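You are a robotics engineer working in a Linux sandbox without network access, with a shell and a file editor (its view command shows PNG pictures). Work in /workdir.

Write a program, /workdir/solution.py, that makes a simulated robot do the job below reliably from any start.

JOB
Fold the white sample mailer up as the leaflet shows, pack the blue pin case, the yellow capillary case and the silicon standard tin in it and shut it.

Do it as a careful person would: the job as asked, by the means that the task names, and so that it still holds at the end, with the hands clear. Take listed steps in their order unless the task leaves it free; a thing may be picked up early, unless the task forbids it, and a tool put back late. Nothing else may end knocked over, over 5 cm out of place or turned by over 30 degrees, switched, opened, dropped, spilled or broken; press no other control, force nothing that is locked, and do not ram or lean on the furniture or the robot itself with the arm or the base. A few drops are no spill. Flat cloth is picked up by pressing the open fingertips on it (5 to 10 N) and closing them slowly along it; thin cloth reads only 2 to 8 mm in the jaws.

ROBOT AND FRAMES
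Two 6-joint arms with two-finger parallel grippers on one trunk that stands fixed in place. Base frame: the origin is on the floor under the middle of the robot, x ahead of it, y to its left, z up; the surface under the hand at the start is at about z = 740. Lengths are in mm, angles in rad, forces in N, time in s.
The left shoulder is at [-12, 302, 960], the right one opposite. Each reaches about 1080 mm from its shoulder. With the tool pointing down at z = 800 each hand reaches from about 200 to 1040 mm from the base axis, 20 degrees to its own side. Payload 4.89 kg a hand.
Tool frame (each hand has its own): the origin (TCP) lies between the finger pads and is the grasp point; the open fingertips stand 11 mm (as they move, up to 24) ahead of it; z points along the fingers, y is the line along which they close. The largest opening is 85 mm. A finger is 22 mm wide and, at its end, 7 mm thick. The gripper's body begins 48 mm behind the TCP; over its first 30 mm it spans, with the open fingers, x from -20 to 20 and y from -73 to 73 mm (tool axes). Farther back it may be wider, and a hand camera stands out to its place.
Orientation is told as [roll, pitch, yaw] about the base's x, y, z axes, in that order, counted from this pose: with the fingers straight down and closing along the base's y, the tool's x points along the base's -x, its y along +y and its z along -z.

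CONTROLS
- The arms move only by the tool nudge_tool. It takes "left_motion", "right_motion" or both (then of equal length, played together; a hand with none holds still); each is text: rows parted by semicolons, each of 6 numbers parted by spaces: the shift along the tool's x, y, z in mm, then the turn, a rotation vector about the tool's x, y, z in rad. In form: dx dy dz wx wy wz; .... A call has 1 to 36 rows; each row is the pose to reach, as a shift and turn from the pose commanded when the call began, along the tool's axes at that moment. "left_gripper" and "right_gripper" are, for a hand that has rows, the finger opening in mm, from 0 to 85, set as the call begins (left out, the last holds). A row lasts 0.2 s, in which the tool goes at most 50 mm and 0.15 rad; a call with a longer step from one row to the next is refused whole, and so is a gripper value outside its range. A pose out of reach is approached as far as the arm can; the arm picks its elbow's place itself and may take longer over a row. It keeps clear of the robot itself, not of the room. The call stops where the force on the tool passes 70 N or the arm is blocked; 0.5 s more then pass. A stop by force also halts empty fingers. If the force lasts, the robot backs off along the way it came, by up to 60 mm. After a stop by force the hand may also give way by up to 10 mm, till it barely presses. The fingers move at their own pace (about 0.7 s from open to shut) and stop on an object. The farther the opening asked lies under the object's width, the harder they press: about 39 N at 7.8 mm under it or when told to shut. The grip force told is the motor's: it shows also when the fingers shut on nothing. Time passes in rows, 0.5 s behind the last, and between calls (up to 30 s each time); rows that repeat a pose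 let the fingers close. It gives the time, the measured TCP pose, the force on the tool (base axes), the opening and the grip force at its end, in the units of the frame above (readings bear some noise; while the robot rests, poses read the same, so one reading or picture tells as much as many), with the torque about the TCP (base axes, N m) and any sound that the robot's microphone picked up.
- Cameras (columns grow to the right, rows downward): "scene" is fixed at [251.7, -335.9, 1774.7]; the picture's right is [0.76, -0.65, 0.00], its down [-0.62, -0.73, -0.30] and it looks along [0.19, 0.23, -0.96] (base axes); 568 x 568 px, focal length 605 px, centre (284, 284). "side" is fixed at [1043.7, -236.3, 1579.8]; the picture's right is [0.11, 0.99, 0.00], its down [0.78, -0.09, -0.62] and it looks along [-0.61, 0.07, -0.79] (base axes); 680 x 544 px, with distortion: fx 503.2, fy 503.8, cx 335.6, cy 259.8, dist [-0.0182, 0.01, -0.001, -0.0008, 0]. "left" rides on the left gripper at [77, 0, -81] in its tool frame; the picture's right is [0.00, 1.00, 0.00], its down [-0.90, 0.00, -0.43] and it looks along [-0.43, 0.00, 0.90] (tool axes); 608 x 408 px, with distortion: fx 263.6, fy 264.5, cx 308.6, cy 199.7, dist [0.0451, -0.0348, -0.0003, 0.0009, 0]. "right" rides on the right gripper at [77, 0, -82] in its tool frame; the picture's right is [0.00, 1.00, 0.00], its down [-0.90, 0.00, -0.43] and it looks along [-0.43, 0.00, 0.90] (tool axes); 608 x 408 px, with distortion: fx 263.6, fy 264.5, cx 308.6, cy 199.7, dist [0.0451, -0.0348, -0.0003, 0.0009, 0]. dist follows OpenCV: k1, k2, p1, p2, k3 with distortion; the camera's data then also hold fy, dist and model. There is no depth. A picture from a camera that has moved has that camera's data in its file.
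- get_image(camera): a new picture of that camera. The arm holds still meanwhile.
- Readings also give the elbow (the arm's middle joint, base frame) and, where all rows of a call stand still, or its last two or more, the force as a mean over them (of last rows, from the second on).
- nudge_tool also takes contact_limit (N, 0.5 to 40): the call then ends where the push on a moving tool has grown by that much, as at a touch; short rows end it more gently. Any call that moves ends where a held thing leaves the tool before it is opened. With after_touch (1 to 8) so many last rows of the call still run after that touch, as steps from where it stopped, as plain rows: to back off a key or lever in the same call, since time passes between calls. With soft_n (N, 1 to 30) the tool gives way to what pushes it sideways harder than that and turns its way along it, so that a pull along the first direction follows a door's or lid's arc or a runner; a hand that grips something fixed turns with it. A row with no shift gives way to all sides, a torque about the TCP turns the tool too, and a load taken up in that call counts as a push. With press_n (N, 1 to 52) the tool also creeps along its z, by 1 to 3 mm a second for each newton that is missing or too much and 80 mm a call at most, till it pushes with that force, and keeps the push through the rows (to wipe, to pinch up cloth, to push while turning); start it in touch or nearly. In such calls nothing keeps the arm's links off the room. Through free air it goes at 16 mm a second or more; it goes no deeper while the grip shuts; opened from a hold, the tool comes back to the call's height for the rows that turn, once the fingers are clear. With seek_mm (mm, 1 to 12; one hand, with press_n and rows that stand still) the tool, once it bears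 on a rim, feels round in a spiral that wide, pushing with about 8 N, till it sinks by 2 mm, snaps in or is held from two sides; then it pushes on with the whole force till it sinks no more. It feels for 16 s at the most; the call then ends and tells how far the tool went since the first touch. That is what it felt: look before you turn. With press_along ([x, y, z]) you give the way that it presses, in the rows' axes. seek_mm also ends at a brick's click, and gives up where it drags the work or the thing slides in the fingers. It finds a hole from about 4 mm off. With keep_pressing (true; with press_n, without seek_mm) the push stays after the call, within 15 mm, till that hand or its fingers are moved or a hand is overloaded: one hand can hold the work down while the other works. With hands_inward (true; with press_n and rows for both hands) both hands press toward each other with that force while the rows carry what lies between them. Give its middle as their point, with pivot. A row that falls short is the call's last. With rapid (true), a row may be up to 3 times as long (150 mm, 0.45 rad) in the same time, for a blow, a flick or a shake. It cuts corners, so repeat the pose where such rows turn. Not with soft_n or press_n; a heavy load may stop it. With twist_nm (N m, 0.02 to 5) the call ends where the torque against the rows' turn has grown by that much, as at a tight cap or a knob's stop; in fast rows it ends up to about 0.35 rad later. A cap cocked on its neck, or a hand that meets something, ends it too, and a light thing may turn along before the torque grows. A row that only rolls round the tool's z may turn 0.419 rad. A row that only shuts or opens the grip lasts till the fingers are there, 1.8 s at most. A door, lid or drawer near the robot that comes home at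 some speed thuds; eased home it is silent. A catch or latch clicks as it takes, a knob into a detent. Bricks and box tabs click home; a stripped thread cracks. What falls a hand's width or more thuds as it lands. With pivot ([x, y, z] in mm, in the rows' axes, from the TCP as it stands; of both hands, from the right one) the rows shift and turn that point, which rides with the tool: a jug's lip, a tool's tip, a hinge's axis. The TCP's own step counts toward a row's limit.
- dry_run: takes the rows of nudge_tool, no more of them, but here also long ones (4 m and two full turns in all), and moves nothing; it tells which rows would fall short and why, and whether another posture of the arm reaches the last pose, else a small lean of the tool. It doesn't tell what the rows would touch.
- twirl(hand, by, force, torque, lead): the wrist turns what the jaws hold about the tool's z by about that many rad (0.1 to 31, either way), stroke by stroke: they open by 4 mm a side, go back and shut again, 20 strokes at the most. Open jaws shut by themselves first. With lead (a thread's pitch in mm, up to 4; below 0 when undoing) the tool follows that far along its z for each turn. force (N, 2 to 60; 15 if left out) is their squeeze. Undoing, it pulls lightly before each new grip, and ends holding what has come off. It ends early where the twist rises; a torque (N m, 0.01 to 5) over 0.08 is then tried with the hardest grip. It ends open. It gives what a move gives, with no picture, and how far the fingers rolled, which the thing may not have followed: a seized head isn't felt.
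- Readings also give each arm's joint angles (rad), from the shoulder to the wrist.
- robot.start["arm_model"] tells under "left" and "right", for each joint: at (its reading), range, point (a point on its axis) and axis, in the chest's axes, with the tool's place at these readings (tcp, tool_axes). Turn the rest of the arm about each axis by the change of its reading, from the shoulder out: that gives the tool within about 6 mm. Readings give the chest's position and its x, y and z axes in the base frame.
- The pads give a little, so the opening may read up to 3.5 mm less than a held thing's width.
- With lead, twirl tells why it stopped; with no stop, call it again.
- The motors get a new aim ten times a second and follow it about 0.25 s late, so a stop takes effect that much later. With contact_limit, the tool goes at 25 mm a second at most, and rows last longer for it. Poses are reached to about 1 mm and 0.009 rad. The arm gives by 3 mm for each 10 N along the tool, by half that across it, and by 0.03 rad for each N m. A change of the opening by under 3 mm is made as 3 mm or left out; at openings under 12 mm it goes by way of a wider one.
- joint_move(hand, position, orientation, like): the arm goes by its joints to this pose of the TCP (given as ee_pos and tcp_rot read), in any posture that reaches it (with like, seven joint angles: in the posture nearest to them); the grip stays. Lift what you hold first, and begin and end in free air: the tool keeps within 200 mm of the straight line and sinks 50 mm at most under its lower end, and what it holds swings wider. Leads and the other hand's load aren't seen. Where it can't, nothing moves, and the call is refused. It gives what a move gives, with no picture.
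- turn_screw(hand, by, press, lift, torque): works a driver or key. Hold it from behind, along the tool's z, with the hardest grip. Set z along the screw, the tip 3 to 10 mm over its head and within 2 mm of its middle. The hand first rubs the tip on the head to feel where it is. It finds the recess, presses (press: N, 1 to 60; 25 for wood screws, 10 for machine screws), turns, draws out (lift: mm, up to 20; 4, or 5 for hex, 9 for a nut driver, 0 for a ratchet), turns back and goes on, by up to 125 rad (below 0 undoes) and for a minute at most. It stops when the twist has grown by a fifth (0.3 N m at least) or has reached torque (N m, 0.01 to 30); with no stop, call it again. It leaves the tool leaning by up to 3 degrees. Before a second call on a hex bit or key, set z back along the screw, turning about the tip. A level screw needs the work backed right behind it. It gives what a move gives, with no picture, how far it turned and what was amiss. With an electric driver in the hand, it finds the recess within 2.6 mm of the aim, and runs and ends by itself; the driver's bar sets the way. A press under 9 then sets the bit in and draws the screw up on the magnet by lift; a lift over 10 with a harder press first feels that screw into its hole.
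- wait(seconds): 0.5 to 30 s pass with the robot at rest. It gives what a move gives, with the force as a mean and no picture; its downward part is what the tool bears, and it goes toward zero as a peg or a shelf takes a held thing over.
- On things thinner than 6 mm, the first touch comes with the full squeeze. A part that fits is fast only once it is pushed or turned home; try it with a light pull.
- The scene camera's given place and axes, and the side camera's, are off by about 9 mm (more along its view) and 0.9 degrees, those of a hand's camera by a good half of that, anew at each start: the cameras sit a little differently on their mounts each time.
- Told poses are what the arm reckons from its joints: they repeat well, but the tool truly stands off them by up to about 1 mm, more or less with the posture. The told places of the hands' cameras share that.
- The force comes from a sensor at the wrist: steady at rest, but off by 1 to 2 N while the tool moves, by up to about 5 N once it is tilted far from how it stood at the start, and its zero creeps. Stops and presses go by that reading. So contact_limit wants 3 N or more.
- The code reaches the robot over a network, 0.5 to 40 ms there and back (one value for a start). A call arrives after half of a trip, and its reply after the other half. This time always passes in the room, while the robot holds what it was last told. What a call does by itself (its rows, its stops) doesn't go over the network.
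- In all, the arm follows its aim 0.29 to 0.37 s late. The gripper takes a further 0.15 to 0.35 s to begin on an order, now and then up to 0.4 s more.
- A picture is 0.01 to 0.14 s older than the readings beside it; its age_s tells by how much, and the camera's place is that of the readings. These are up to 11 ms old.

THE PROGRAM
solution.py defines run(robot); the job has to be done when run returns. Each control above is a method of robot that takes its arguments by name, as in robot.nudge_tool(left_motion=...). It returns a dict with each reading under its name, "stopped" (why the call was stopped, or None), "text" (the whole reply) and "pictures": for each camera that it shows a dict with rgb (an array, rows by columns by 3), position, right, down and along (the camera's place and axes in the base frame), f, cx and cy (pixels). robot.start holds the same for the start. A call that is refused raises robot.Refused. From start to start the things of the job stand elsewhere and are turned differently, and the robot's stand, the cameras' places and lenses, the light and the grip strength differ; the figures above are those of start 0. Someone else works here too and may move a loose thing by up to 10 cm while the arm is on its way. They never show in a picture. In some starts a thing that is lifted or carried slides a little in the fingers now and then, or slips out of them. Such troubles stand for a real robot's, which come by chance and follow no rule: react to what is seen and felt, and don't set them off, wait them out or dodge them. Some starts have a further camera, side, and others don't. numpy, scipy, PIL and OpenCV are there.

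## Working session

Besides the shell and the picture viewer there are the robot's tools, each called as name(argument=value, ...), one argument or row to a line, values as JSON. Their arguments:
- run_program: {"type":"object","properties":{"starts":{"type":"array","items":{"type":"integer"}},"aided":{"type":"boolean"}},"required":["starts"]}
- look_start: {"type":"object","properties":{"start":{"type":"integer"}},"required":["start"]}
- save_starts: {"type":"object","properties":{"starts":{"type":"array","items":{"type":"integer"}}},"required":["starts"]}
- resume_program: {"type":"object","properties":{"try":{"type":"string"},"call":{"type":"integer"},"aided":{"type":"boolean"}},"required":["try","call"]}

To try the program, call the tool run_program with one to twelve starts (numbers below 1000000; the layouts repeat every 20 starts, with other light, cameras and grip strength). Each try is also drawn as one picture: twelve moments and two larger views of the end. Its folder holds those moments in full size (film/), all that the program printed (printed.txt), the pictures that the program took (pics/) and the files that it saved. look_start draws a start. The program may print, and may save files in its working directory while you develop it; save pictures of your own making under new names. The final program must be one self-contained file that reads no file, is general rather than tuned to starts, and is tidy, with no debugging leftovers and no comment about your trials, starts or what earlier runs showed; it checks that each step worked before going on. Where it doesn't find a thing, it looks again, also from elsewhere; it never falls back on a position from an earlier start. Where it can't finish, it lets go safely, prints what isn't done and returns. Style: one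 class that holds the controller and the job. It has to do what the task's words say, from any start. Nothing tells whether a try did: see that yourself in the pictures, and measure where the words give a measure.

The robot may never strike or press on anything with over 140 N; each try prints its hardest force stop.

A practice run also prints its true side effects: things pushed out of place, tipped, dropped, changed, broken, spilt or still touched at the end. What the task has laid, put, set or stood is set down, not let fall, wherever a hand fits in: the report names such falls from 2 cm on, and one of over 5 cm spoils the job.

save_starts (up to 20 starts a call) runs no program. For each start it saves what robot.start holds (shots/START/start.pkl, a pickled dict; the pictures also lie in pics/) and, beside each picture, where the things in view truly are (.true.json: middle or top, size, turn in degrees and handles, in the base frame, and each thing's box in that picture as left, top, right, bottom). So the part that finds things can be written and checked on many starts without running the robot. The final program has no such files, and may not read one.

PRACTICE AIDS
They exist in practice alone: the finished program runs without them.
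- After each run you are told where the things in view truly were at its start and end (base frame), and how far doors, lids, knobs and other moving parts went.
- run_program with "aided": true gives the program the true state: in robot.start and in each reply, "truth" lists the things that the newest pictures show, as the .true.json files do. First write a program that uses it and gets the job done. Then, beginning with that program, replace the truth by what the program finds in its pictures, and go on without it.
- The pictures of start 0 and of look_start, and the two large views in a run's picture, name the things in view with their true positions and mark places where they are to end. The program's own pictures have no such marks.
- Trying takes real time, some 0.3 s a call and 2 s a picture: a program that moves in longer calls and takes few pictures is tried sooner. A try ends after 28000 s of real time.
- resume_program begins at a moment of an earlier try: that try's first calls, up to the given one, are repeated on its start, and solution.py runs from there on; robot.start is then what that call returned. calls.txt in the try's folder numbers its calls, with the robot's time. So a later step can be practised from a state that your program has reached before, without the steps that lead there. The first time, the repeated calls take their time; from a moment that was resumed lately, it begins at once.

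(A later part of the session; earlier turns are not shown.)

```bash
cd /workdir; ls; wc -l src/*.py; cat src/c_job.py
```

```text
dev
pics
runs
shots
solution.py
src
start0
  214 src/a_model.py
  269 src/b_vision.py
  752 src/c_job.py
 1235 total


# ---------------------------------------------------------------- the fingertips' paths: point, tool axes, point of the tool

def front_wall_path(side, angles):
    crease = np.array([-51.5, side * 40, CARD / 2])
    for angle in angles:
        lean = np.interp(angle, [25, 70, 146], [0, 20, 28])
        axes = tool(0, -lean)
        if angle + lean < 90:
            point = swing(crease, (-1, 0, 0), UP, 68, angle)[0] + 13 * axes[:, 2]
        else:
            point = swing(crease, (-1, 0, 0), UP, 55, angle)[0]
        yield point, axes, tip() + [-11, 0, 0]


def pinch_pose(side, y, lean, wall, pitch=0.0, roll=0.0):
    """A pinch on the front wall, with the base tipped onto the back wall by pitch or onto a side wall by roll."""
    point = swing(np.array([-52.75, side * y, CARD / 2]), (-1, 0, 0), UP, 38, wall)[0]
    spin, corner = turn((-side * roll, pitch, 0), 1), np.array([51.5, side * 88, CARD / 2])
    return corner + spin @ (point - corner), spin @ turn((0, 1, 0), wall - 90) @ turn((side, 0, 0), lean) @ tool(side * -90)


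def back_wall_path(side, angles):
    """The fingertip swings the back wall over by the lid's wing, and ends on the wall itself."""
    for angle in angles:
        axes = tool(side * np.interp(angle, [30, 60], [19, 0]), np.interp(angle, [65, 100, 120, 146], [22, 15, 25, 15]),
                    side * np.interp(angle, [10, 55, 120, 135], [0, 25, 25, 10]))
        crease = np.array([51.5, side * np.interp(angle, [30, 60, 120, 126, 136], [104, 98, 98, 65, 30]), CARD / 2])
        radius = np.interp(angle, [4, 25, 60, 95, 120, 126, 136], [144, 134, 128, 124, 116, 106, 57])
        yield swing(crease, (1, 0, 0), UP, radius, angle)[0], axes, tip() + [11, 0, 0]


def ear_path(side, end, angles):
    """end is -1 for the front wall's ear and 1 for the back wall's. The path rises, to carry the ear over the base's slot."""
    slant = 7 if end > 0 else 14
    rise, inward = turn((0, end, 0), slant) @ UP, turn((0, end, 0), slant - 90) @ UP
    crease = np.array([end * 51.5, side * 84.7, CARD / 2]) + 14 * rise
    for angle in angles:
        if end > 0:
            axes = tool(side * np.interp(angle, [45, 120], [-90, 0]), np.interp(angle, [-30, 0, 25, 50, 90, 160], [18, 12, -4, -16, -14, -18]),
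                        side * np.interp(angle, [50, 90, 130, 160], [37, 27, 15, 8]))
            radius = np.interp(angle, [30, 90], [40, 33])
        else:
            axes = tool(0, np.interp(angle, [0, 60, 120], [-15, -10, 5]), side * np.interp(angle, [0, 45, 105, 135, 160], [5, 32, 32, 20, 10]))
            radius = np.interp(angle, [40, 80, 130, 168], [35, 31, 31, 35])
        point, onward = swing(crease, (0, side, 0), inward, radius, angle)
        yield point, axes, foremost(axes, onward)


def wing_path(side, angles):
    """The path allows for the lid, which gives way as its wing is pushed."""
    for angle in angles:
        crease, along, inward = lid_frame(np.interp(angle, [0, 30, 60, 90, 120, 165], [-10, -3, -5, -14, -26, -38]))
        axes = tool(0, np.interp(angle, [0, 45, 90, 165], [15, 10, 5, 0]), side * np.interp(angle, [0, 45, 90, 130, 165], [15, 25, 28, 12, 0]))
        point, onward = swing(crease + 48 * along + [0, side * 77, 0], (0, side, 0), inward, 46, angle)
        yield point, axes, foremost(axes, onward)


class MailerPacker:
    """Moves the hands, keeps track of the mailer and takes the job's steps in their order."""

    def __init__(self, robot):
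        self.robot = robot
        self.now = dict(robot.start)
        self.aim = {side: self.measured(side) for side in HAND}
        self.mounts = {side: np.zeros(7) for side in HAND}
        self.state = {**dict(zip(POSE, WORKING_PLACE)), **dict.fromkeys(NAMES[1:] + ['tipped'], 0.0)}
        self.loose = set()
        self.room_at = None
        self.place = None
        self.holder = None
        self.carried = None
        self.clicked = False

    # ---- moving the hands

    @property
    def origin(self):
        return np.array([self.state['x'], self.state['y'], TABLE])

    @property
    def axes(self):
        return turn(UP, self.state['heading'])

    def note(self, reply):
        self.now.update(reply)
        self.clicked |= 'click' in reply['text']

    def reading(self, side, name):
        return np.array(self.now[f'{HAND[side]}_{name}'], float)

    def measured(self, side):
        return self.reading(side, 'ee_pos'), Rotation.from_euler('xyz', self.reading(side, 'tcp_rot')).as_matrix() @ DOWN

    def at(self, point, axes, offset=tip()):
        """The TCP pose that puts a point of the tool on a point of the mailer's frame."""
        return self.origin + self.axes @ (np.asarray(point, float) - axes @ offset), self.axes @ axes

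    def where(self, side, offset):
        """Where a point of the tool is in the mailer's frame."""
        place, axes = self.measured(side)
        return (place + axes @ offset - self.origin) @ self.axes

    def shifted(self, side, by):
        place, axes = self.aim[side]
        return place + self.axes @ np.asarray(by, float), axes

    def settle(self, *sides):
        self.aim.update({side: self.measured(side) for side in sides})

    def drive(self, paths, opening=None, step=40.0, **options):
        """Takes each hand through its poses. Returns whether a touch, if one was asked for, ended the move."""
        rows = {side: between(self.aim[side], poses, step) for side, poses in paths.items()}
        count = max(map(len, rows.values()))
        rows = {side: poses + poses[-1:] * (count - len(poses)) for side, poses in rows.items()}
        for first in range(0, count, 36):
            call = {f'{HAND[side]}_gripper': float(opening) for side in rows if opening is not None}
            call.update({f'{HAND[side]}_motion': motion_text(self.aim[side], poses[first:first + 36]) for side, poses in rows.items()})
            self.note(self.robot.nudge_tool(**call, **options))
            self.aim.update({side: poses[first:first + 36][-1] for side, poses in rows.items()})
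            stopped = self.now['stopped']
            if stopped or 'press_n' in options:
                self.settle(*rows)
            if stopped and 'left the tool' in stopped and not self.carried:
                passed = first + int(re.search(r'row (\d+)|$', stopped)[1] or 1) - 1
                return self.drive({side: poses[passed:] for side, poses in rows.items()}, opening, step, **options)
            if stopped and 'as was asked' not in stopped:
                raise Trouble(stopped)
            if stopped:
                return True
        return False

    def move(self, side, poses, opening=None, step=40.0, **options):
        return self.drive({side: poses}, opening, step, **options)

    def travel(self, side, poses, opening=None, step=40.0):
        """A move that ends at rest in free air."""
        self.move(side, poses + poses[-1:], opening, step)
        self.settle(side)
        if np.linalg.norm(self.aim[side][0] - poses[-1][0]) > 15:
            raise Trouble(f'the {HAND[side]} hand did not get to its place')

    def follow(self, side, path, **options):
        if self.move(side, [self.at(*pose) for pose in path], step=25, **options):
            raise Trouble('the flap has caught on something')

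    def push(self, side, poses, direction, newtons, **options):
        along = self.axes @ unit(direction) @ self.aim[side][1]
        if 'keep_pressing' in options:
            self.holder = side
        self.move(side, poses, press_n=newtons, press_along=along.tolist(), **options)

    def grip(self, side, opening):
        """Sets the fingers, and returns the opening at which they stop."""
        self.move(side, [self.aim[side]] * 4, opening)
        return self.reading(side, 'grip_width')

    def wait(self, seconds):
        self.note(self.robot.wait(seconds=seconds))

    def park(self, *sides, x=-30, y=230):
        """Takes hands high up on their own sides, from where their cameras see the mailer."""
        paths = {}
        for side in sides:
            (place, axes), end = self.aim[side], self.origin + [x, side * y, 314]
            if np.linalg.norm(place - end) > 15:
                paths[side] = [(np.array([*(0.8 * place + 0.2 * end)[:2], max(place[2], TABLE + 220)]), axes), (end, DOWN), (end, DOWN)]
        if paths:
            self.drive(paths, 15)
            self.settle(*paths)

    def release(self, side):
        """Opens fingers that pinch the card. They stop pressing first, or they would drag it as they open."""
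        if 0.8 < self.reading(side, 'grip_width') < 20:
            if self.reading(side, 'ft_force')[2] > 12:
                self.push(side, [self.aim[side]] * 6, -UP, 1)
            self.grip(side, 32)

    def let_go(self, side):
        self.release(side)
        self.move(side, [self.shifted(side, height * UP) for height in (20, 150)])
        self.settle(side)

    def put_back(self):
        """Returns what a hand carries to the place from which it took it."""
        (side, (place, axes)), self.carried = self.carried, None
        if self.reading(side, 'grasp_force') > 5:
            self.travel(side, [self.shifted(side, 80 * UP), (place + 150 * UP, axes), (place + 20 * UP, axes)], step=25)
            self.move(side, [(place - 4 * UP, axes)], step=3, contact_limit=3.5)
            self.grip(side, self.reading(side, 'grip_width') + 12)

    def withdraw(self):
        """Draws both hands back from the work, last the one that holds it down."""
        self.settle(*HAND)
        if self.carried:
            self.put_back()
        for side in sorted(HAND, key=lambda side: side == self.holder):
            if self.aim[side][0][2] < TABLE + 280:
                self.release(side)
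                place, axes = self.aim[side]
                back = place - 50 * axes[:, 2]
                self.move(side, [(back, axes), (np.array([*back[:2], max(back[2], TABLE + 200)]), axes)], step=20, contact_limit=25)
                self.settle(side)

    # ---- looking

    def look(self, side):
        """A view from a hand's camera, without the parts that the other wrist and the two black grippers hide."""
        view = make_view(self.robot.get_image(camera=HAND[side])['pictures'][HAND[side]], side)
        view.camera = mounted(view, self.mounts[side])
        place, axes = self.measured(-side)
        spine = place - np.outer(np.arange(0, 331, 15), axes[:, 2])
        grippers = covered(view, spine[:9], 70)
        grippers[int(view.lens[1, 2]) + 10:] = True
        view.shown[covered(view, spine[8:], 55) | grippers & view.dark] = 0
        return view

    def outlooks(self):
        """The views of both hands, from one pair of places after another."""
        for x, y in ((-30, 230), (50, 330), (-70, 380), (30, 150)):
            self.park(*HAND, x=x, y=y)
            yield [self.look(side) for side in HAND]

    def survey(self):
        """Finds the flat blank, calibrates the cameras on it and notes where the table is bare."""
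        for views in self.outlooks():
            state = search(mailer_marks, self.state, views, 240, 8, np.arange(-90, 91, 3.0), 1)[0]
            mounts = {side: np.zeros(7) for side in HAND}
            state = fit(mailer_marks, state, POSE, views, (12, 8, 5, 3), mounts)
            if agreement(mailer_marks, state, views) < 0.55:
                continue
            self.state, self.mounts = state, mounts
            self.park(*HAND)
            for side in HAND:
                for x, y, z, yaw, back in ((20, 130, 250, -90, 0), (60, 70, 240, 0, 20), (0, 0, 270, 80, 0), (-60, 90, 200, -20, -15)):
                    axes = tool(side * yaw, back)
                    self.travel(side, [(self.origin + self.axes @ [60, 0, 0] + [x, side * y, z] - axes @ tip(), axes)], 85)
                    views.append(self.look(side))
                self.park(side)
            self.state = fit(mailer_marks, state, POSE, views, (12, 8, 5, 3, 2), self.mounts)
            if min(agreement(mailer_marks, self.state, [view]) for view in views) > 0.55:
                self.room_at = bare_table(self.state, views)
                return
        raise Failure('the flat mailer was not found')

    def observe(self):
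        """Takes the hands out of the way and measures the mailer, wherever it now is."""
        for views in self.outlooks():
            starts = [self.state] + search(mailer_marks, self.state, views, 39, 3, np.arange(-9, 10, 3.0), 1)
            trials = [measure_mailer(start, views, self.loose) for start in starts]
            if max(agreement(mailer_marks, trial, views) for trial in trials) < 0.62:
                trials += [measure_mailer(trial, views, self.loose)
                           for trial in search(mailer_marks, self.state, views, 132, 6, np.arange(-45, 46, 3.0), 3)]
            best = max(trials, key=lambda trial: merit(mailer_marks, trial, views))
            if agreement(mailer_marks, best, views) > 0.48:
                self.state = best
                self.park(*HAND)
                return
        raise Failure('the mailer was not found again')

    def glance(self, side):
        """Checks with one hand's camera that the mailer is still where it was, and corrects its place."""
        views = [self.look(side)]
        state = measure_mailer(self.state, views, ())
        if agreement(mailer_marks, state, views) < 0.38:
            raise Trouble('the mailer is not where it was')
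        self.state = state

    # ---- holding the mailer and raising its flaps

    def press_down(self, side, offset, level, newtons):
        """A leaning tool is pressed partly along itself, so that it does not drag the card sideways as it gives."""
        self.push(side, [self.aim[side]] * 7, self.aim[side][1][:, 2] @ self.axes - UP, newtons, keep_pressing=True)
        if self.reading(side, 'ft_force')[2] < newtons / 2 or abs(self.where(side, offset)[2] - level) > 7:
            raise Trouble(f'the {HAND[side]} hand does not bear on the mailer')

    def hold(self, side, x, y, axes, opening=85):
        """Presses the card on the table with the open fingertips."""
        self.travel(side, [self.at((x, y, 170), axes, tip(opening))], opening)
        self.glance(side)
        self.travel(side, [self.at((x, y, z), axes, tip(opening)) for z in (170, CARD + 11)])
        self.press_down(side, tip(opening), CARD + 2, 40)

    def hold_ear(self, side):
        """Pulls the back wall upright by its ear, else the other ear stands in the side wall's way, and presses the base down."""
        def pose(wall, above=0):
            spin, crease = turn((0, 1, 0), 85 - wall), np.array([51.5, side * 84.7, CARD / 2])
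            return self.at(crease + spin @ [-40 - above * 0.15, 0, 5 + above], spin @ tool(0, -8))
        wall = self.state['back']
        self.travel(side, [pose(wall, 160)], 50)
        self.glance(side)
< truncated lines 305-473 >
... a raised side wall's liner over the ears and presses the liner's tab into its slot."""
        if self.state[f'{HAND[-side]} wall'] > 80:
            self.hold_wall(-side)
        else:
            self.hold_ear(-side)
        self.glance(side)
        self.crease_ridge(side)
        self.roll_liner(side)
        self.lock_liner(side)
        self.let_go(-side)
        self.state.update({f'{HAND[side]} ridge': 92, f'{HAND[side]} liner': 88})

    def crease_ridge(self, side):
        """Pushes the side wall upright and bends it over the top of the ears, so that it folds there first."""
        way = [(88 + radius * np.cos(angle), radius * np.sin(angle), 20)
               for radius, angle in zip((130, 115, 98, 90, 88), np.radians((12, 35, 50, 62, 74)))]
        way += [(98, 87, 20), (90, 87, 16), (80, 85, 10), (73, 78, 4), (71, 70, 0), (71, 63, 0), (71, 59, 0)]
        poses = [self.at((0, side * y, z), tool(0, 0, side * lean)) for y, z, lean in way]
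        self.travel(side, [self.at((0, side * 238, z), tool(0, 0, side * 20)) for z in (130, 31)], 0)
        self.move(side, poses[:6], step=14)
        self.move(side, poses[6:], step=5)
        self.move(side, poses[-2:2:-1], step=10)
        self.travel(side, [self.shifted(side, (0, side * 10, 40))])

    def roll_liner(self, side):
        """The inner finger folds the liner down and draws it against the ears, while the outer one backs the wall."""
        def pad(y, z, opening=34, lean=0):
            return self.at((0, side * y, z), tool(0, 0, side * lean), tip(opening) + [0, -side * opening / 2, 0])
        axes, lead = tool(0, 0, side * 15), tip(45) + [0, -side * 29.5, 0]
        self.travel(side, [self.at((0, side * 155, z), axes, lead) for z in (125, 75)], 45)
        way = ((150, 75), (125, 82), (100, 85), (78, 81), (62, 73), (56, 64))
        self.move(side, [self.at((0, side * y, z), axes, lead) for y, z in way], step=8)
        self.move(side, [pad(62, 48, 37, 8)] * 3, 37, step=5)
        self.move(side, [pad(58, 34), pad(57, 16)], 34, step=5)
        self.move(side, [pad(68, 18)], step=3)

    def lock_liner(self, side):
        """The inner fingertip draws the liner over its slot, and the edge of the leaning palm presses the ridge down."""
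        def pad(y, z):
            return self.at((24, side * y, z), tool(0, -25, side * -4), tip(22) + [0, -side * 11, 0])
        self.move(side, [pad(74, 20)], step=8)
        self.move(side, [pad(74, 20), pad(76, 17), pad(86, 16), pad(86, 16)], 22, step=2)
        self.push(side, [self.aim[side]] * 12, -UP, 40)
        self.move(side, [self.shifted(side, (0, -side * 7, 22))], step=8)
        self.move(side, [self.shifted(side, (-40, -side * 6, 90))], step=25)
        self.settle(side)

    def fix(self, angles):
        """Notes the angles of creases that are now locked in place."""
        self.state.update(angles)
        self.loose -= set(angles)

    # ---- packing

    def open_lid(self):
        """Bends the lid back, out of the hands' way."""
        self.hold_ridge(-1)
        self.glance(1)
        poses = []
        for angle in np.linspace(8, -54, 12):
            crease, along, inward = lid_frame(angle)
            poses.append(self.at(crease + 146 * along + [0, 42, 0] + inward * CARD / 2, tool(), tip() + [-11, 0, 0]))
        self.travel(1, [self.at((-20, 70, 215), tool()), poses[0]], 0)
        self.move(1, poses, step=15)
        self.move(1, poses[-2:3:-1], step=15)
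        self.travel(1, [self.shifted(1, (-10, 0, 50))])
        self.let_go(-1)

    def find(self, item):
        for views in self.outlooks():
            found = find_item(item, views)
            if found:
                self.park(*HAND)
                return found
        raise Trouble(f'the {item.name} was not found')

    def take(self, side, item, place, axes, depth):
        """Lowers the open fingers till they feel what an item lies on, and grips it. False if something is in the way."""
        opening = item.width + 20
        self.move(side, [(place - 35 * UP, axes)], step=3, contact_limit=4)
        level = self.aim[side][0][2] + THICK - depth + tip(item.width)[2] - tip(opening)[2]
        if level > place[2] + 9:
            return False
        self.move(side, [(np.array([*place[:2], level]), axes)], step=5)
        if abs(self.grip(side, item.width - 5) - item.width) > 4:
            self.grip(side, opening)
            raise Trouble(f'the {item.name} is not between the fingers')
        return True

    def draw_clear(self, side, item, place, axes, berth):
        """Takes a case by whichever end the hand can get at and moves it that way, clear of what stands beside it."""
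        along = unit(axes[:, 0] * [1, 1, 0])
        for end in (-28, 28):
            aside = place + (end - berth.ahead) * along
            self.travel(side, [(point + 150 * UP, axes) for point in (place, aside)])
            if self.take(side, item, aside, axes, berth.depth):
                held = self.aim[side][0]
                self.move(side, [(held + shift, axes) for shift in (4 * UP, 4 * UP + end * along, end * along)], step=5)
                self.grip(side, item.width + 20)
                return

    def pick_up(self, side, item, found, berth):
        """Comes down on an item in stages, looking each time, and lifts it in a grip that suits its berth."""
        def grasp():
            turned = 0 if item.round else (found['heading'] - self.state['heading'] - side * berth.yaw + 90) % 180 - 90
            axes = tool(self.state['heading'] + turned + side * berth.yaw) @ turn((0, 1, 0), berth.lean)
            middle = np.array([found['x'], found['y'], found['top'] - berth.depth])
            return middle - axes @ tip(item.width) + berth.ahead * unit(axes[:, 0] * [1, 1, 0]), axes
        place, axes = grasp()
        self.travel(side, [(place + height * UP, axes) for height in (220, 150)], item.width + 20)
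        for _ in range(4):
            found = find_item(item, [self.look(side)], found)
            if not found:
                raise Trouble(f'the {item.name} is not where it was')
            place, axes = grasp()
            above = place + 35 * UP
            if np.linalg.norm(above - self.aim[side][0]) < 5 or self.move(side, [(above, axes)] * 2, step=5, contact_limit=6):
                break
        if not self.take(side, item, place, axes, berth.depth):
            if not item.round:
                self.draw_clear(side, item, place, axes, berth)
            raise Trouble(f'something was in the way to the {item.name}')
        self.carried = side, self.aim[side]
        self.travel(side, [self.shifted(side, height * UP) for height in (10, 160)], step=25)

    def pack(self, item, berth):
        found = self.find(item)
        side = 1 if found['y'] > self.state['y'] else -1
        self.pick_up(side, item, found, berth)
        axes, offset = tool(side * berth.yaw, berth.lean), tip(item.width)
        point = np.array(berth.middle) + (THICK - berth.depth) * UP + berth.ahead * unit(axes[:, 0] * [1, 1, 0])
        self.travel(side, [self.at((-40, side * 200, 130), axes, offset)], step=30)
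        self.glance(-side)
        self.travel(side, [self.at(point + shift, axes, offset) for shift in ([-15, 0, 110], [-10, 0, 90], [0, 0, 70], [0, 0, 18])], step=20)
        if self.reading(side, 'grasp_force') < 5:
            raise Trouble(f'the {item.name} has slipped from the fingers')
        self.move(side, [self.at(point - 4 * UP, axes, offset)], step=3, contact_limit=3.5)
        self.carried = None
        self.grip(side, item.width + 6)
        self.travel(side, [self.at(point + height * UP, axes, offset) for height in (12, 24, 70)], step=20)
        if item.round:
            self.push_aside(side, berth)
        self.travel(side, [self.shifted(side, (-20, 0, 70))])

    def push_aside(self, side, berth):
        """Pushes the tin toward the left wall, where open fingers would not fit, to make room for the blue case."""
        axes, (x, y, _) = tool(0, berth.lean), berth.middle
        self.travel(side, [self.at((x, y - 42, z), axes) for z in (70, 65, 60, 55, 7)], 0)
        self.move(side, [self.at((x, 12, 7), axes)], step=8)
        self.travel(side, [self.at((x, 4, z), axes) for z in (9, 70)])

    def is_packed(self, item, berth):
        """Looks into the box: the item has to lie there clear of the ways of the lid's wings and tuck."""
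        for side in HAND:
            self.travel(side, [self.at((20, side * 10, 170), tool())], 15)
            x, y, top = self.origin + self.axes @ berth.middle + THICK * UP
            found = find_item(item, [self.look(side)], {'x': x, 'y': y, 'heading': self.state['heading'] + berth.yaw}, top)
            self.park(side)
            if found:
                rim = dots(item.outline)[0] @ turn(UP, found['heading']).T + [found['x'], found['y'], 0]
                return within(rectangle(94, 146), (rim - self.origin) @ self.axes - [5, 0, 0]).all()
        return False

    # ---- shutting

    def fold_wing(self, side):
        self.hold_ridge(-side)
        self.glance(side)
        path = list(wing_path(side, np.linspace(0, 156, 12)))
        self.travel(side, [self.at(path[0][0] + shift, *path[0][1:]) for shift in ([20, side * 70, 90], [35, side * 45, 10], [35, 0, 0])], 0)
        self.follow(side, path)
        self.wait(2)
        self.follow(side, path[-2:4:-1])
        self.travel(side, [self.shifted(side, (0, side * 40, 60))])
        self.let_go(-side)

    def fold_tuck(self):
        """Takes the tuck loosely between the fingers and turns it over."""
        def fork(lid, tuck, radius=29):
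            return self.at(on_tuck(lid, tuck, radius) + [0, -15, 0], tool(90, -lid - tuck))
        self.hold_ridge(1)
        self.glance(-1)
        lid, tuck = self.state['lid'], self.state['tuck']
        self.travel(-1, [self.at((60, -120, 270), tool(45)), fork(lid, tuck, 95), fork(lid, tuck)], 64)
        self.grip(-1, 3.5)
        self.move(-1, [fork(*stage) for stage in ((-25, 20), (-32, 45), (-40, 70), (-47, 100)) if stage[1] > tuck], step=12)
        self.wait(2)
        self.move(-1, [fork(-35, 80), fork(-20, 62)], step=12)
        self.grip(-1, 50)
        self.travel(-1, [fork(-20, 62, 85), self.at((0, -120, 270), tool(45))])
        self.let_go(1)

    def shut_lid(self):
        """The front finger curls the tuck in behind the front wall, then the rear one presses the lid home."""
        def curl(lid, tuck, lean):
            point = on_tuck(lid, tuck, 42) - CARD / 2 * lid_frame(lid + tuck)[2]
            return self.at(point + [0, -15, 0], tool(90, lean), tip(50) + [0, 25, 0])

        def press(lid, lean):
            crease, along, inward = lid_frame(lid)
            return self.at(crease + 58 * along - CARD / 2 * inward + [0, -15, 0], tool(90, lean), tip(50) - [0, 25, 0])
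        self.hold_ridge(1)
        self.glance(-1)
        lid, tuck = self.state['lid'], self.state['tuck']
        place, axes = curl(lid - 6, tuck - 12, 0)
        self.travel(-1, [self.at((20, -15, 265), tool(90)), (np.array([*place[:2], TABLE + 275]), axes), (place, axes)], 50)
        stages = ((-10, 68, 0), (5, 76, 0), (20, 86, 0), (30, 96, 0), (40, 107, -4), (48, 114, -11), (53, 115, -16), (58, 113, -20))
        self.move(-1, [curl(*stage) for stage in stages if stage[0] > min(lid, 45)], step=6)
        self.move(-1, [press(*stage) for stage in ((64, -12), (70, 0), (80, 8), (91, 15))], step=5, contact_limit=16)
        self.travel(-1, [self.shifted(-1, 60 * UP)])
        self.let_go(1)
        self.state['tuck'] = 89

    # ---- the job

    def achieve(self, act, done, creases):
        """Acts and looks at the outcome, a few times if need be. creases has the angles that the act should leave."""
        for _ in range(6):
            try:
                if not self.in_place():
                    self.slide()
                act()
                self.state.update(creases)
            except Trouble as trouble:
                print(f'Trying again: {trouble}.')
                self.withdraw()
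            self.observe()
            if done():
                return
        raise Failure('it did not work in six attempts')

    def fold(self, act, creases, least, usual):
        """Works on creases till they all rest at the least angle or beyond."""
        def done():
            return self.state['tipped'] < 4 and all(self.state[name] / least >= 1 for name in creases)
        self.loose |= set(creases)
        if not done():
            self.achieve(act, done, dict.fromkeys(creases, usual))

    def fold_long_walls(self):
        self.fold(self.raise_front_wall, ['front'], 20, 33)
        self.fold(self.fold_front_wall, ['front'], 68, 83)
        self.loose.add('tipped')
        self.fold(self.raise_back_wall, ['back'], 20, 40)
        self.fix({'tipped': 0.0})
        self.fold(self.fold_back_wall, ['back'], 68, 83)
        self.place = self.choose_place()

    def fold_all_ears(self):
        for side in (-1, 1):
            self.fold(partial(self.fold_ears, side), [f'{HAND[side]} back ear', f'{HAND[side]} front ear'], LEAST_EAR, 83)

    def fold_side_walls(self):
        for side in (-1, 1):
            name = HAND[side]
            self.fold(partial(self.raise_side_wall, side), [f'{name} wall'], 20, 30)
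            self.clicked = False
            self.achieve(partial(self.fold_side_wall, side), lambda: self.clicked and self.state[f'{name} wall'] > 84, {f'{name} wall': 90})
            self.fix({f'{name} wall': 90, f'{name} ridge': 92, f'{name} liner': 88, f'{name} back ear': 90, f'{name} front ear': 90})

    def pack_items(self):
        self.fold(self.open_lid, ['lid'], -12, -22)
        for item, berth in BERTHS:
            self.achieve(partial(self.pack, item, berth), partial(self.is_packed, item, berth), {})

    def fold_lid_flaps(self):
        for side in HAND:
            self.fold(partial(self.fold_wing, side), [f'{HAND[side]} wing'], 84, 97)
        self.fold(self.fold_tuck, ['tuck'], 40, 54)

    def shut(self):
        self.fold(self.shut_lid, ['lid'], 86, 90)

    def run(self):
        steps = [('find the mailer', self.survey), ('fold the long walls up', self.fold_long_walls),
                 ('fold the ears in', self.fold_all_ears), ('lock the side walls', self.fold_side_walls),
                 ('pack the tin and the two cases', self.pack_items), ("fold the lid's wings and tuck", self.fold_lid_flaps),
                 ('shut the lid', self.shut)]
        for index, (_, step) in enumerate(steps):
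            try:
                step()
            except (Failure, Trouble, self.robot.Refused) as reason:
                print(f'Not done ({reason}): ' + '; '.join(what for what, _ in steps[index:]) + '.')
                with suppress(Trouble, self.robot.Refused):
                    self.withdraw()
                    self.park(*HAND)
                return
        print('The mailer is folded, packed and shut.')


def run(robot):
    MailerPacker(robot).run()
```

```bash
cd /workdir; sed -n 296,480p src/c_job.py
```

```text
        self.move(side, [pose(angle) for angle in np.linspace(wall, 85, 6)])
        self.press_down(side, tip(), CARD + 1, 40)
        self.state['back'] = 88

    def hold_wall(self, side):
        """Takes a finished side wall between the fingers and presses it on the table."""
        axes = tool(0, -5)
        self.travel(side, [self.at((-5, side * 84.5, 150), axes, tip(30))], 36)
        self.glance(side)
        self.travel(side, [self.at((-5, side * 84.5, z), axes, tip(30)) for z in (140, 80, 40, 12)])
        if not 6.5 < self.grip(side, 6) < 14:
            raise Trouble('the side wall is not between the fingers')
        self.push(side, [self.aim[side]] * 5, -UP, 25, keep_pressing=True)

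    def hold_ridge(self, side):
        """Presses on top of a finished side wall, leaning away from the lid's wings."""
        axes, offset = tool(side * -90, 0, side * 28), tip(58) + [-5, 0, 0]
        self.travel(side, [self.at((-12, side * 125, 170), axes, offset)], 58)
        self.glance(side)
        self.travel(side, [self.at((-12, side * 88.5, z), axes, offset) for z in (100, 76)])
        self.press_down(side, offset, 68, 28)

    def pinch(self, side, point, axes):
        """Takes the standing front wall between the fingers."""
        self.travel(side, [self.at(point + [-10, 0, 130], axes)], 36)
        self.glance(side)
        self.travel(side, [self.at(point - back * axes[:, 2], axes) for back in (70, 0)], step=20)
        if not 0.8 < self.grip(side, 0) < 6:
            raise Trouble('the front wall is not between the fingers')

    # ---- the long walls

    def hold_for_front_wall(self):
        """Holds the base with the hand that is worse placed for the front wall, and returns the other one."""
        heading = self.state['heading']
        side = 1 if (heading > 0) == (abs(heading) < 38) else -1
        self.park(side, y=380)
        self.hold(-side, 28, side * 10, tool(0, 30))
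        self.travel(side, [self.at((-135, side * 50, 130), tool())], 0)
        self.glance(side)
        return side

    def raise_front_wall(self):
        """Presses a fingertip against the flat wall's far edge, and carries that edge along its arc by friction."""
        side = self.hold_for_front_wall()
        crease, flat = np.array([-51.5, side * 40, CARD / 2]), np.array([-1.0, 0, 0])
        corner, start = foremost(tool(), -flat), (crease + 73 * flat)[:2]
        self.travel(side, [self.at((*start, z), tool(), corner) for z in (60, 5)], 0)
        if not (self.move(side, [self.at((*start, -6), tool(), corner)], step=2, contact_limit=4)
                and self.move(side, [self.shifted(side, -14 * flat)], step=1, contact_limit=3)):
            raise Trouble("the fingertip missed the front wall's edge")
        for newtons in (8.5, 17):
            self.push(side, [self.aim[side]] * 6, -flat, newtons)
        for low, high, rows in ((0, 10, 8), (10, 26, 9), (26, 46, 8), (46, 66, 7)):
            arc = [swing(crease, flat, UP, 68, angle)[0] for angle in np.linspace(low, high, rows + 1)]
            way = unit(2 * crease - arc[0] - arc[-1])
            self.push(side, [self.shifted(side, point - arc[0]) for point in arc[1:]], way, 17)
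            if self.reading(side, 'ft_force') @ self.axes @ way > -2:
                raise Trouble("the front wall's edge slipped off the fingertip")
        self.travel(side, [self.shifted(side, 12 * UP + away * flat) for away in (0, 55)])
        self.park(side, y=380)
        self.let_go(-side)

    def fold_front_wall(self):
        side = self.hold_for_front_wall()
        path = list(front_wall_path(side, np.linspace(21, 146, 18)))
        self.travel(side, [self.at(path[0][0] + [-12, 0, z], *path[0][1:]) for z in (40, 0)])
        self.follow(side, path)
        self.wait(8)
        self.follow(side, front_wall_path(side, np.linspace(130, 65, 6)))
        self.park(side, y=380)
        self.let_go(-side)

    def raise_back_wall(self):
        """One hand holds the flat back wall down while the other tips the base up against it."""
        def tipping(first, last):
            return [pinch_pose(side, 40, 0, wall - 0.43 * (pitch - start), pitch) for pitch in np.linspace(first, last, 12)]
        side, wall, start = 1 if self.state['y'] > 2 * self.state['heading'] else -1, self.state['front'], self.state['tipped']
        self.pinch(side, *pinch_pose(side, 40, 0, wall, start))
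        axes = tool(side * 90, 26, side * -22)
        self.travel(-side, [self.at((94, -side * y, z), axes, foremost(axes, -UP)) for y, z in ((130, 170), (74, 70), (74, 9))], 0)
        self.press_down(-side, foremost(axes, -UP), CARD, 25)
        self.follow(side, tipping(start, 84))
        self.wait(5)
        self.follow(side, tipping(84, 42))
        self.let_go(-side)
        self.follow(side, tipping(42, 0))
        self.let_go(side)
        self.state['tipped'] = 0.0

    def fold_back_wall(self):
        side = 1 if self.state['heading'] > 25 else -1
        path = list(back_wall_path(side, np.linspace(min(28, self.state['back'] - 8), 146, 25)))
        self.travel(side, [self.at(path[0][0] + shift, *path[0][1:]) for shift in ([35, side * 20, 70], [25, 0, 0])], 0)
        self.hold(-side, 0, -side * 195, tool(side * 60), 60)
        self.glance(side)
        self.follow(side, path)
        self.wait(8)
        self.follow(side, back_wall_path(side, np.linspace(140, 70, 12)))
        self.travel(side, [self.shifted(side, (0, side * 90, 30))])
        self.let_go(-side)

    # ---- the place where both hands reach all of the mailer

    def choose_place(self):
        """The pose nearest to the best one to which the mailer can slide over bare table, with room round it."""
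        here = np.array([self.state[name] for name in POSE])
        bar, behind = dots(rectangle(100, 458), 10)[0], dots(rectangle(130, 200), 12)[0] + [120, 0, 0]

        def room(points, pose):
            return self.room_at((points @ turn(UP, pose[2]).T)[:, :2] + pose[:2]).min()

        def cost(pose):
            on_the_way = min(room(bar, here + (pose - here) * share) for share in np.linspace(0.2, 1, 9))
            x, y, heading = pose - WORKING_PLACE
            elbows_bent_further = abs(0.07 * y + 0.4 * heading) - 0.13 * x
            return (np.linalg.norm([x / 40, y / 40, heading / 6]) + max(0, elbows_bent_further - 6) * 1.5
                    + max(0, 6 - on_the_way) / 2 + max(0, 15 - room(behind, pose)) / 5)
        return min(np.array(list(product(range(390, 481, 10), range(-70, 71, 10), range(-12, 13, 3))), float), key=cost)

    def in_place(self):
        return self.place is None or (np.abs([self.state[name] for name in POSE] - self.place) < [15, 20, 6]).all()

    def slide(self):
        """Pinches the front wall and slides the mailer to its place."""
        side = 1 if self.state['y'] + self.place[1] > 0 else -1
        point, axes = pinch_pose(side, 32, 0, self.state['front'])
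        self.pinch(side, point, axes)
        here, poses = np.array([self.state[name] for name in POSE]), []
        for pose in np.linspace(here, self.place, 16):
            self.state.update(zip(POSE, pose))
            poses.append(self.at(point, axes))
        self.move(side, poses, step=12)
        self.let_go(side)
        self.observe()

    # ---- the ears and the side walls

    def fold_ears(self, side):
        self.hold(-side, -4, -side * 75, tool(0, -8))
        for end, name in ((1, f'{HAND[side]} back ear'), (-1, f'{HAND[side]} front ear')):
            if self.state[name] >= LEAST_EAR:
                continue
            self.glance(side)
            path = list(ear_path(side, end, np.linspace(-30, 160, 16)))
            above = ([45, side * 25, 160], [20, side * 10, 50]) if end > 0 else ([-15, side * 10, 130], [-10, side * 5, 40])
            self.travel(side, [self.at(path[0][0] + shift, *path[0][1:]) for shift in (*above, 0)], 0)
            self.follow(side, path[1:], contact_limit=12)
            self.wait(2)
            self.follow(side, path[-3:6:-2])
            self.travel(side, [self.shifted(side, (-10 * (end > 0), side * 10, 30)), self.at((-30, side * 140, 150), tool(side * -30))])
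            self.state[name] = 83
        self.let_go(-side)

    def raise_side_wall(self, side):
        """Sets the front wall upright and rocks the mailer over a side wall's crease, so that the table bends that wall up."""
        way = [pinch_pose(side, 55, 35, 91, roll=roll) for roll in np.linspace(0, 62, 13)]
        self.park(-side, y=330)
        self.pinch(side, *pinch_pose(side, 55, 35, self.state['front']))
        self.follow(side, way)
        self.wait(5)
        self.follow(side, way[::-1])
        self.let_go(side)

    def fold_side_wall(self, side):
        """Rolls a raised side wall's liner over the ears and presses the liner's tab into its slot."""
        if self.state[f'{HAND[-side]} wall'] > 80:
            self.hold_wall(-side)
        else:
            self.hold_ear(-side)
        self.glance(side)
        self.crease_ridge(side)
        self.roll_liner(side)
        self.lock_liner(side)
        self.let_go(-side)
        self.state.update({f'{HAND[side]} ridge': 92, f'{HAND[side]} liner': 88})

    def crease_ridge(self, side):
        """Pushes the side wall upright and bends it over the top of the ears, so that it folds there first."""
        way = [(88 + radius * np.cos(angle), radius * np.sin(angle), 20)
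               for radius, angle in zip((130, 115, 98, 90, 88), np.radians((12, 35, 50, 62, 74)))]
        way += [(98, 87, 20), (90, 87, 16), (80, 85, 10), (73, 78, 4), (71, 70, 0), (71, 63, 0), (71, 59, 0)]
        poses = [self.at((0, side * y, z), tool(0, 0, side * lean)) for y, z, lean in way]
        self.travel(side, [self.at((0, side * 238, z), tool(0, 0, side * 20)) for z in (130, 31)], 0)
        self.move(side, poses[:6], step=14)
```

```bash
cd /workdir; cat src/a_model.py
```

```text
"""Folds the sample mailer up, packs the two cases and the tin in it and shuts it.

One hand holds the mailer while the other bends a crease well past its angle, so that it springs back to about square.
The hands' cameras, calibrated on the flat blank, fit a jointed model of the mailer to its edges before and after each step.
Places on the mailer are given in its own frame: origin on the table under the base's middle, x toward the lid, y to the left.
Lengths are in mm and angles in degrees; side is 1 for left and -1 for right.
"""
import re
from contextlib import suppress
from functools import partial
from itertools import product
from types import SimpleNamespace

import cv2
import numpy as np
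from scipy.ndimage import distance_transform_edt, maximum_filter
from scipy.optimize import least_squares
from scipy.spatial.transform import Rotation

HAND = {1: 'left', -1: 'right'}
DOWN = np.diag([-1.0, 1.0, -1.0])
UP = np.array([0.0, 0.0, 1.0])
TABLE = 740.0
CARD = 2.5
POSE = ['x', 'y', 'heading']
WORKING_PLACE = np.array([440.0, 0.0, 0.0])
LEAST_EAR = 62
THICK = 16.0
ITEM_TOP = TABLE + 1.5 * THICK


class Trouble(Exception):
    """A step went wrong and may be tried again."""


class Failure(Exception):
    """The job cannot go on."""


# ---------------------------------------------------------------- geometry

def unit(vector):
    return np.asarray(vector, float) / np.linalg.norm(vector)


def turn(axis, degrees):
    return cv2.Rodrigues(np.asarray(axis, float) * np.radians(degrees))[0]


def tool(yaw=0.0, back=0.0, left=0.0):
    """Tool axes: pointing down, turned by yaw, the wrist leaning toward +x by back and toward +y by left."""
    wrist = [np.tan(np.radians(back)), np.tan(np.radians(left)), 1.0]
    return Rotation.align_vectors([unit(wrist)], [UP])[0].as_matrix() @ turn(UP, yaw) @ DOWN


def tip(opening=0.0):
    """Where the middle of the fingertips is, in tool axes."""
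    return UP * np.interp(opening, [0, 15, 30, 45, 60, 72, 85], [24.3, 24.5, 23.9, 22.2, 19.0, 16.0, 11.2])


def foremost(axes, direction):
    """The point of the tool that lies on a face which the shut fingertips push in a direction."""
    way = axes.T @ unit(direction)
    return tip() + way * (11 * abs(way[0]) + 7 * abs(way[1]))


def between(start, poses, step):
    """The rows that lead from a pose through others, no longer than step each."""
    rows = []
    for (place, axes), (end, end_axes) in zip([start] + poses, poses):
        spin = Rotation.from_matrix(axes.T @ end_axes).as_rotvec()
        count = max(1, int(np.ceil(max(np.linalg.norm(end - place) / step, np.linalg.norm(spin) / 0.14))))
        rows += [(place + (end - place) * share, axes @ Rotation.from_rotvec(spin * share).as_matrix())
                 for share in np.arange(1, count + 1) / count]
    return rows


def motion_text(start, rows):
    place, axes = start
    return '; '.join(' '.join(f'{value:.4f}' for value in (*(end - place) @ axes, *Rotation.from_matrix(axes.T @ end_axes).as_rotvec()))
                     for end, end_axes in rows)


def swing(crease, flat, toward, radius, angle):
    """A point on the outer face of a flap folded by angle, and the direction in which it goes on folding."""
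    cos, sin = np.cos(np.radians(angle)), np.sin(np.radians(angle))
    flat, toward = np.asarray(flat, float), np.asarray(toward, float)
    onward = cos * toward - sin * flat
    return crease + radius * (cos * flat + sin * toward) - CARD / 2 * onward, onward


def lid_frame(angle):
    """The lid's crease, the direction in which the lid runs from it and the direction in which it shuts."""
    cos, sin = np.cos(np.radians(angle)), np.sin(np.radians(angle))
    return np.array([52.7, 0, 69.25]), np.array([-sin, 0, cos]), np.array([-cos, 0, -sin])


def on_tuck(lid, tuck, radius):
    crease, along, _ = lid_frame(lid)
    return crease + 99.5 * along + radius * lid_frame(lid + tuck)[1]


def borders(outline):
    """The sides of a convex outline: their starts, their ends and their outward normals."""
    starts = np.array(outline, float)
    ends = np.roll(starts, -1, axis=0)
    out = (ends - starts)[:, ::-1] * [1, -1] / np.linalg.norm(ends - starts, axis=1, keepdims=True)
    return starts, ends, out * np.sign(out[0] @ (starts[0] - starts.mean(0)))


def dots(outline, spacing=4.0):
    """Points all along an outline, and the outward normal at each."""
    rows = []
    for start, end, out in zip(*borders(outline)):
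        count = max(1, round(np.linalg.norm(end - start) / spacing))
        rows += [(*(start + (end - start) * (k + 0.5) / count), 0, *out, 0) for k in range(count)]
    return np.hsplit(np.array(rows), 2)


def within(outline, points, margin=0.0):
    starts, _, out = borders(outline)
    return (points[..., :2] @ out.T - (starts * out).sum(1)).max(-1) < margin


def rectangle(length, width):
    return [(x * length / 2, y * width / 2) for x, y in ((-1, -1), (1, -1), (1, 1), (-1, 1))]


# ---------------------------------------------------------------- the things of the job

def blank():
    """The mailer's panels as they lie flat: parent, direction away from the crease, and outline from the crease on."""
    panels = {
        'base': (None, None, rectangle(103, 176)),
        'front': ('base', (-1, 0), [(-51.5, -85), (-51.5, 85), (-119.5, 85), (-119.5, -85)]),
        'back': ('base', (1, 0), [(51.5, -85), (51.5, 85), (119.5, 85), (119.5, -85)]),
        'lid': ('back', (1, 0), [(119.5, -77), (119.5, 77), (219, 77), (219, -77)]),
        'tuck': ('lid', (1, 0), [(219, -72.5), (219, 72.5), (262, 72.5), (275, 66), (280, 53),
                                 (280, -53), (275, -66), (262, -72.5)])}
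    ear = [(116.5, 84.7), (54.5, 84.7), (54.5, 128), (58, 132.3), (100.5, 132.3), (116.5, 105.7)]
    for side, name in HAND.items():
        for part, parent, outline in (
                ('back ear', 'back', ear),
                ('front ear', 'front', [(-x, y) for x, y in ear]),
                ('wing', 'lid', [(213, 77), (122, 77), (125.3, 92), (134, 106.5), (149, 124), (165, 136), (193, 136)]),
                ('wall', 'base', [(-53, 88), (53, 88), (53, 156), (-53, 156)]),
                ('ridge', f'{name} wall', [(-49, 156), (49, 156), (49, 163), (-49, 163)]),
                ('liner', f'{name} ridge', [(-48, 163), (48, 163), (45.5, 229), (-45.5, 229)])):
            panels[f'{name} {part}'] = (parent, (0, side), [(x, side * y) for x, y in outline])
    return panels


PANELS = blank()
NAMES = list(PANELS)
CUT, SLOT = -1, -2


def mailer_edges():
    """Points on the mailer's edges: their panel, place, outward normal and kind (CUT, SLOT or the crease they lie on)."""
    rows = [(0, x, side * 81.7, CARD / 2, 0, 1, 0, SLOT) for side in HAND for x in np.linspace(-9, 9, 7)]
    for index, (name, (parent, _, outline)) in enumerate(PANELS.items()):
        points, out = dots(outline)
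        kind = np.full(len(points), CUT)
        for other, (its_parent, _, its_outline) in PANELS.items():
            if name == its_parent or other == parent:
                kind[within(its_outline, points, 0.4)] = index if other == parent else NAMES.index(other)
        notch = (name == 'front') & (kind == CUT) & (np.abs(points[:, 1]) < 13)
        rows += list(np.column_stack([np.full(len(points), index), points, out, kind])[~notch])
    table = np.array(rows)
    return SimpleNamespace(panel=table[:, 0].astype(int), point=table[:, 1:4], out=table[:, 4:7], kind=table[:, 7].astype(int))


EDGES = mailer_edges()


def shapes(crease):
    """The angles that a crease may have. A side wall may also be curled, and the mailer may rest tipped on its back wall."""
    *side, kind = crease.split()
    if kind == 'back':
        return [{'back': angle, 'tipped': 0.0} for angle in np.arange(0, 100, 1.5)]
    if kind == 'tipped':
        return [{'back': angle, 'tipped': angle} for angle in np.arange(6, 50, 3.0)]
    if kind == 'wall':
        curls = [{f'{side[0]} ridge': ridge, f'{side[0]} liner': liner} for ridge, liner in ((0, 0), (55, 0), (55, 45), (92, 88))]
        return [{crease: angle, **curl} for curl in curls for angle in np.arange(0, 91, 3.0)]
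    low, high, step = {'front': (0, 100, 3), 'lid': (-45, 92, 2)}.get(kind, (-15, 125, 3))
    return [{crease: angle} for angle in np.arange(low, high, float(step))]


def frames(state):
    """The rotations and shifts that take the panels from the flat blank to their places in the room."""
    spin, pitch, crease = turn(UP, state['heading']), turn((0, 1, 0), state['tipped']), np.array([51.5, 0, 0])
    placed = {'base': (spin @ pitch, [state['x'], state['y'], TABLE + CARD / 2] + spin @ (crease - pitch @ crease))}
    for name in NAMES[1:]:
        parent, (dx, dy), outline = PANELS[name]
        fold, crease = turn((dy, -dx, 0), state[name]), np.array([*outline[0], 0])
        spin, shift = placed[parent]
        placed[name] = spin @ fold, shift + spin @ (crease - fold @ crease)
    return [np.array(column) for column in zip(*placed.values())]


# The tint is what sets a thing's colour apart, from the logarithms of red, green and blue against white; patch is its area.
TIN = SimpleNamespace(name='silicon standard tin', width=42, round=True, patch=(25, 600),
                      outline=[(21 * np.cos(a), 21 * np.sin(a)) for a in np.arange(32) * np.pi / 16],
                      tint=lambda r, g, b: (g - r > 0.11) & (g - b > 0.05))
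BLUE = SimpleNamespace(name='blue pin case', width=50, round=False, patch=(500, 8000), outline=rectangle(80, 50),
                       tint=lambda r, g, b: (b - r > 0.28) & (b - g > 0.17))
YELLOW = SimpleNamespace(name='yellow capillary case', width=30, round=False, patch=(400, 6000), outline=rectangle(100, 30),
                         tint=lambda r, g, b: (r - b > 0.34) & (g - b > 0.27) & (g > -1.1))

# Where each thing is set down in the box, and how it is held: the tool's yaw and lean, how far off its middle and how deep.
BERTHS = [(TIN, SimpleNamespace(middle=(18, 10, CARD), yaw=0, lean=-10, ahead=0, depth=11)),
          (BLUE, SimpleNamespace(middle=(3, -11, CARD), yaw=0, lean=0, ahead=10, depth=12)),
          (YELLOW, SimpleNamespace(middle=(0, 0, CARD + THICK), yaw=90, lean=0, ahead=0, depth=7))]
```

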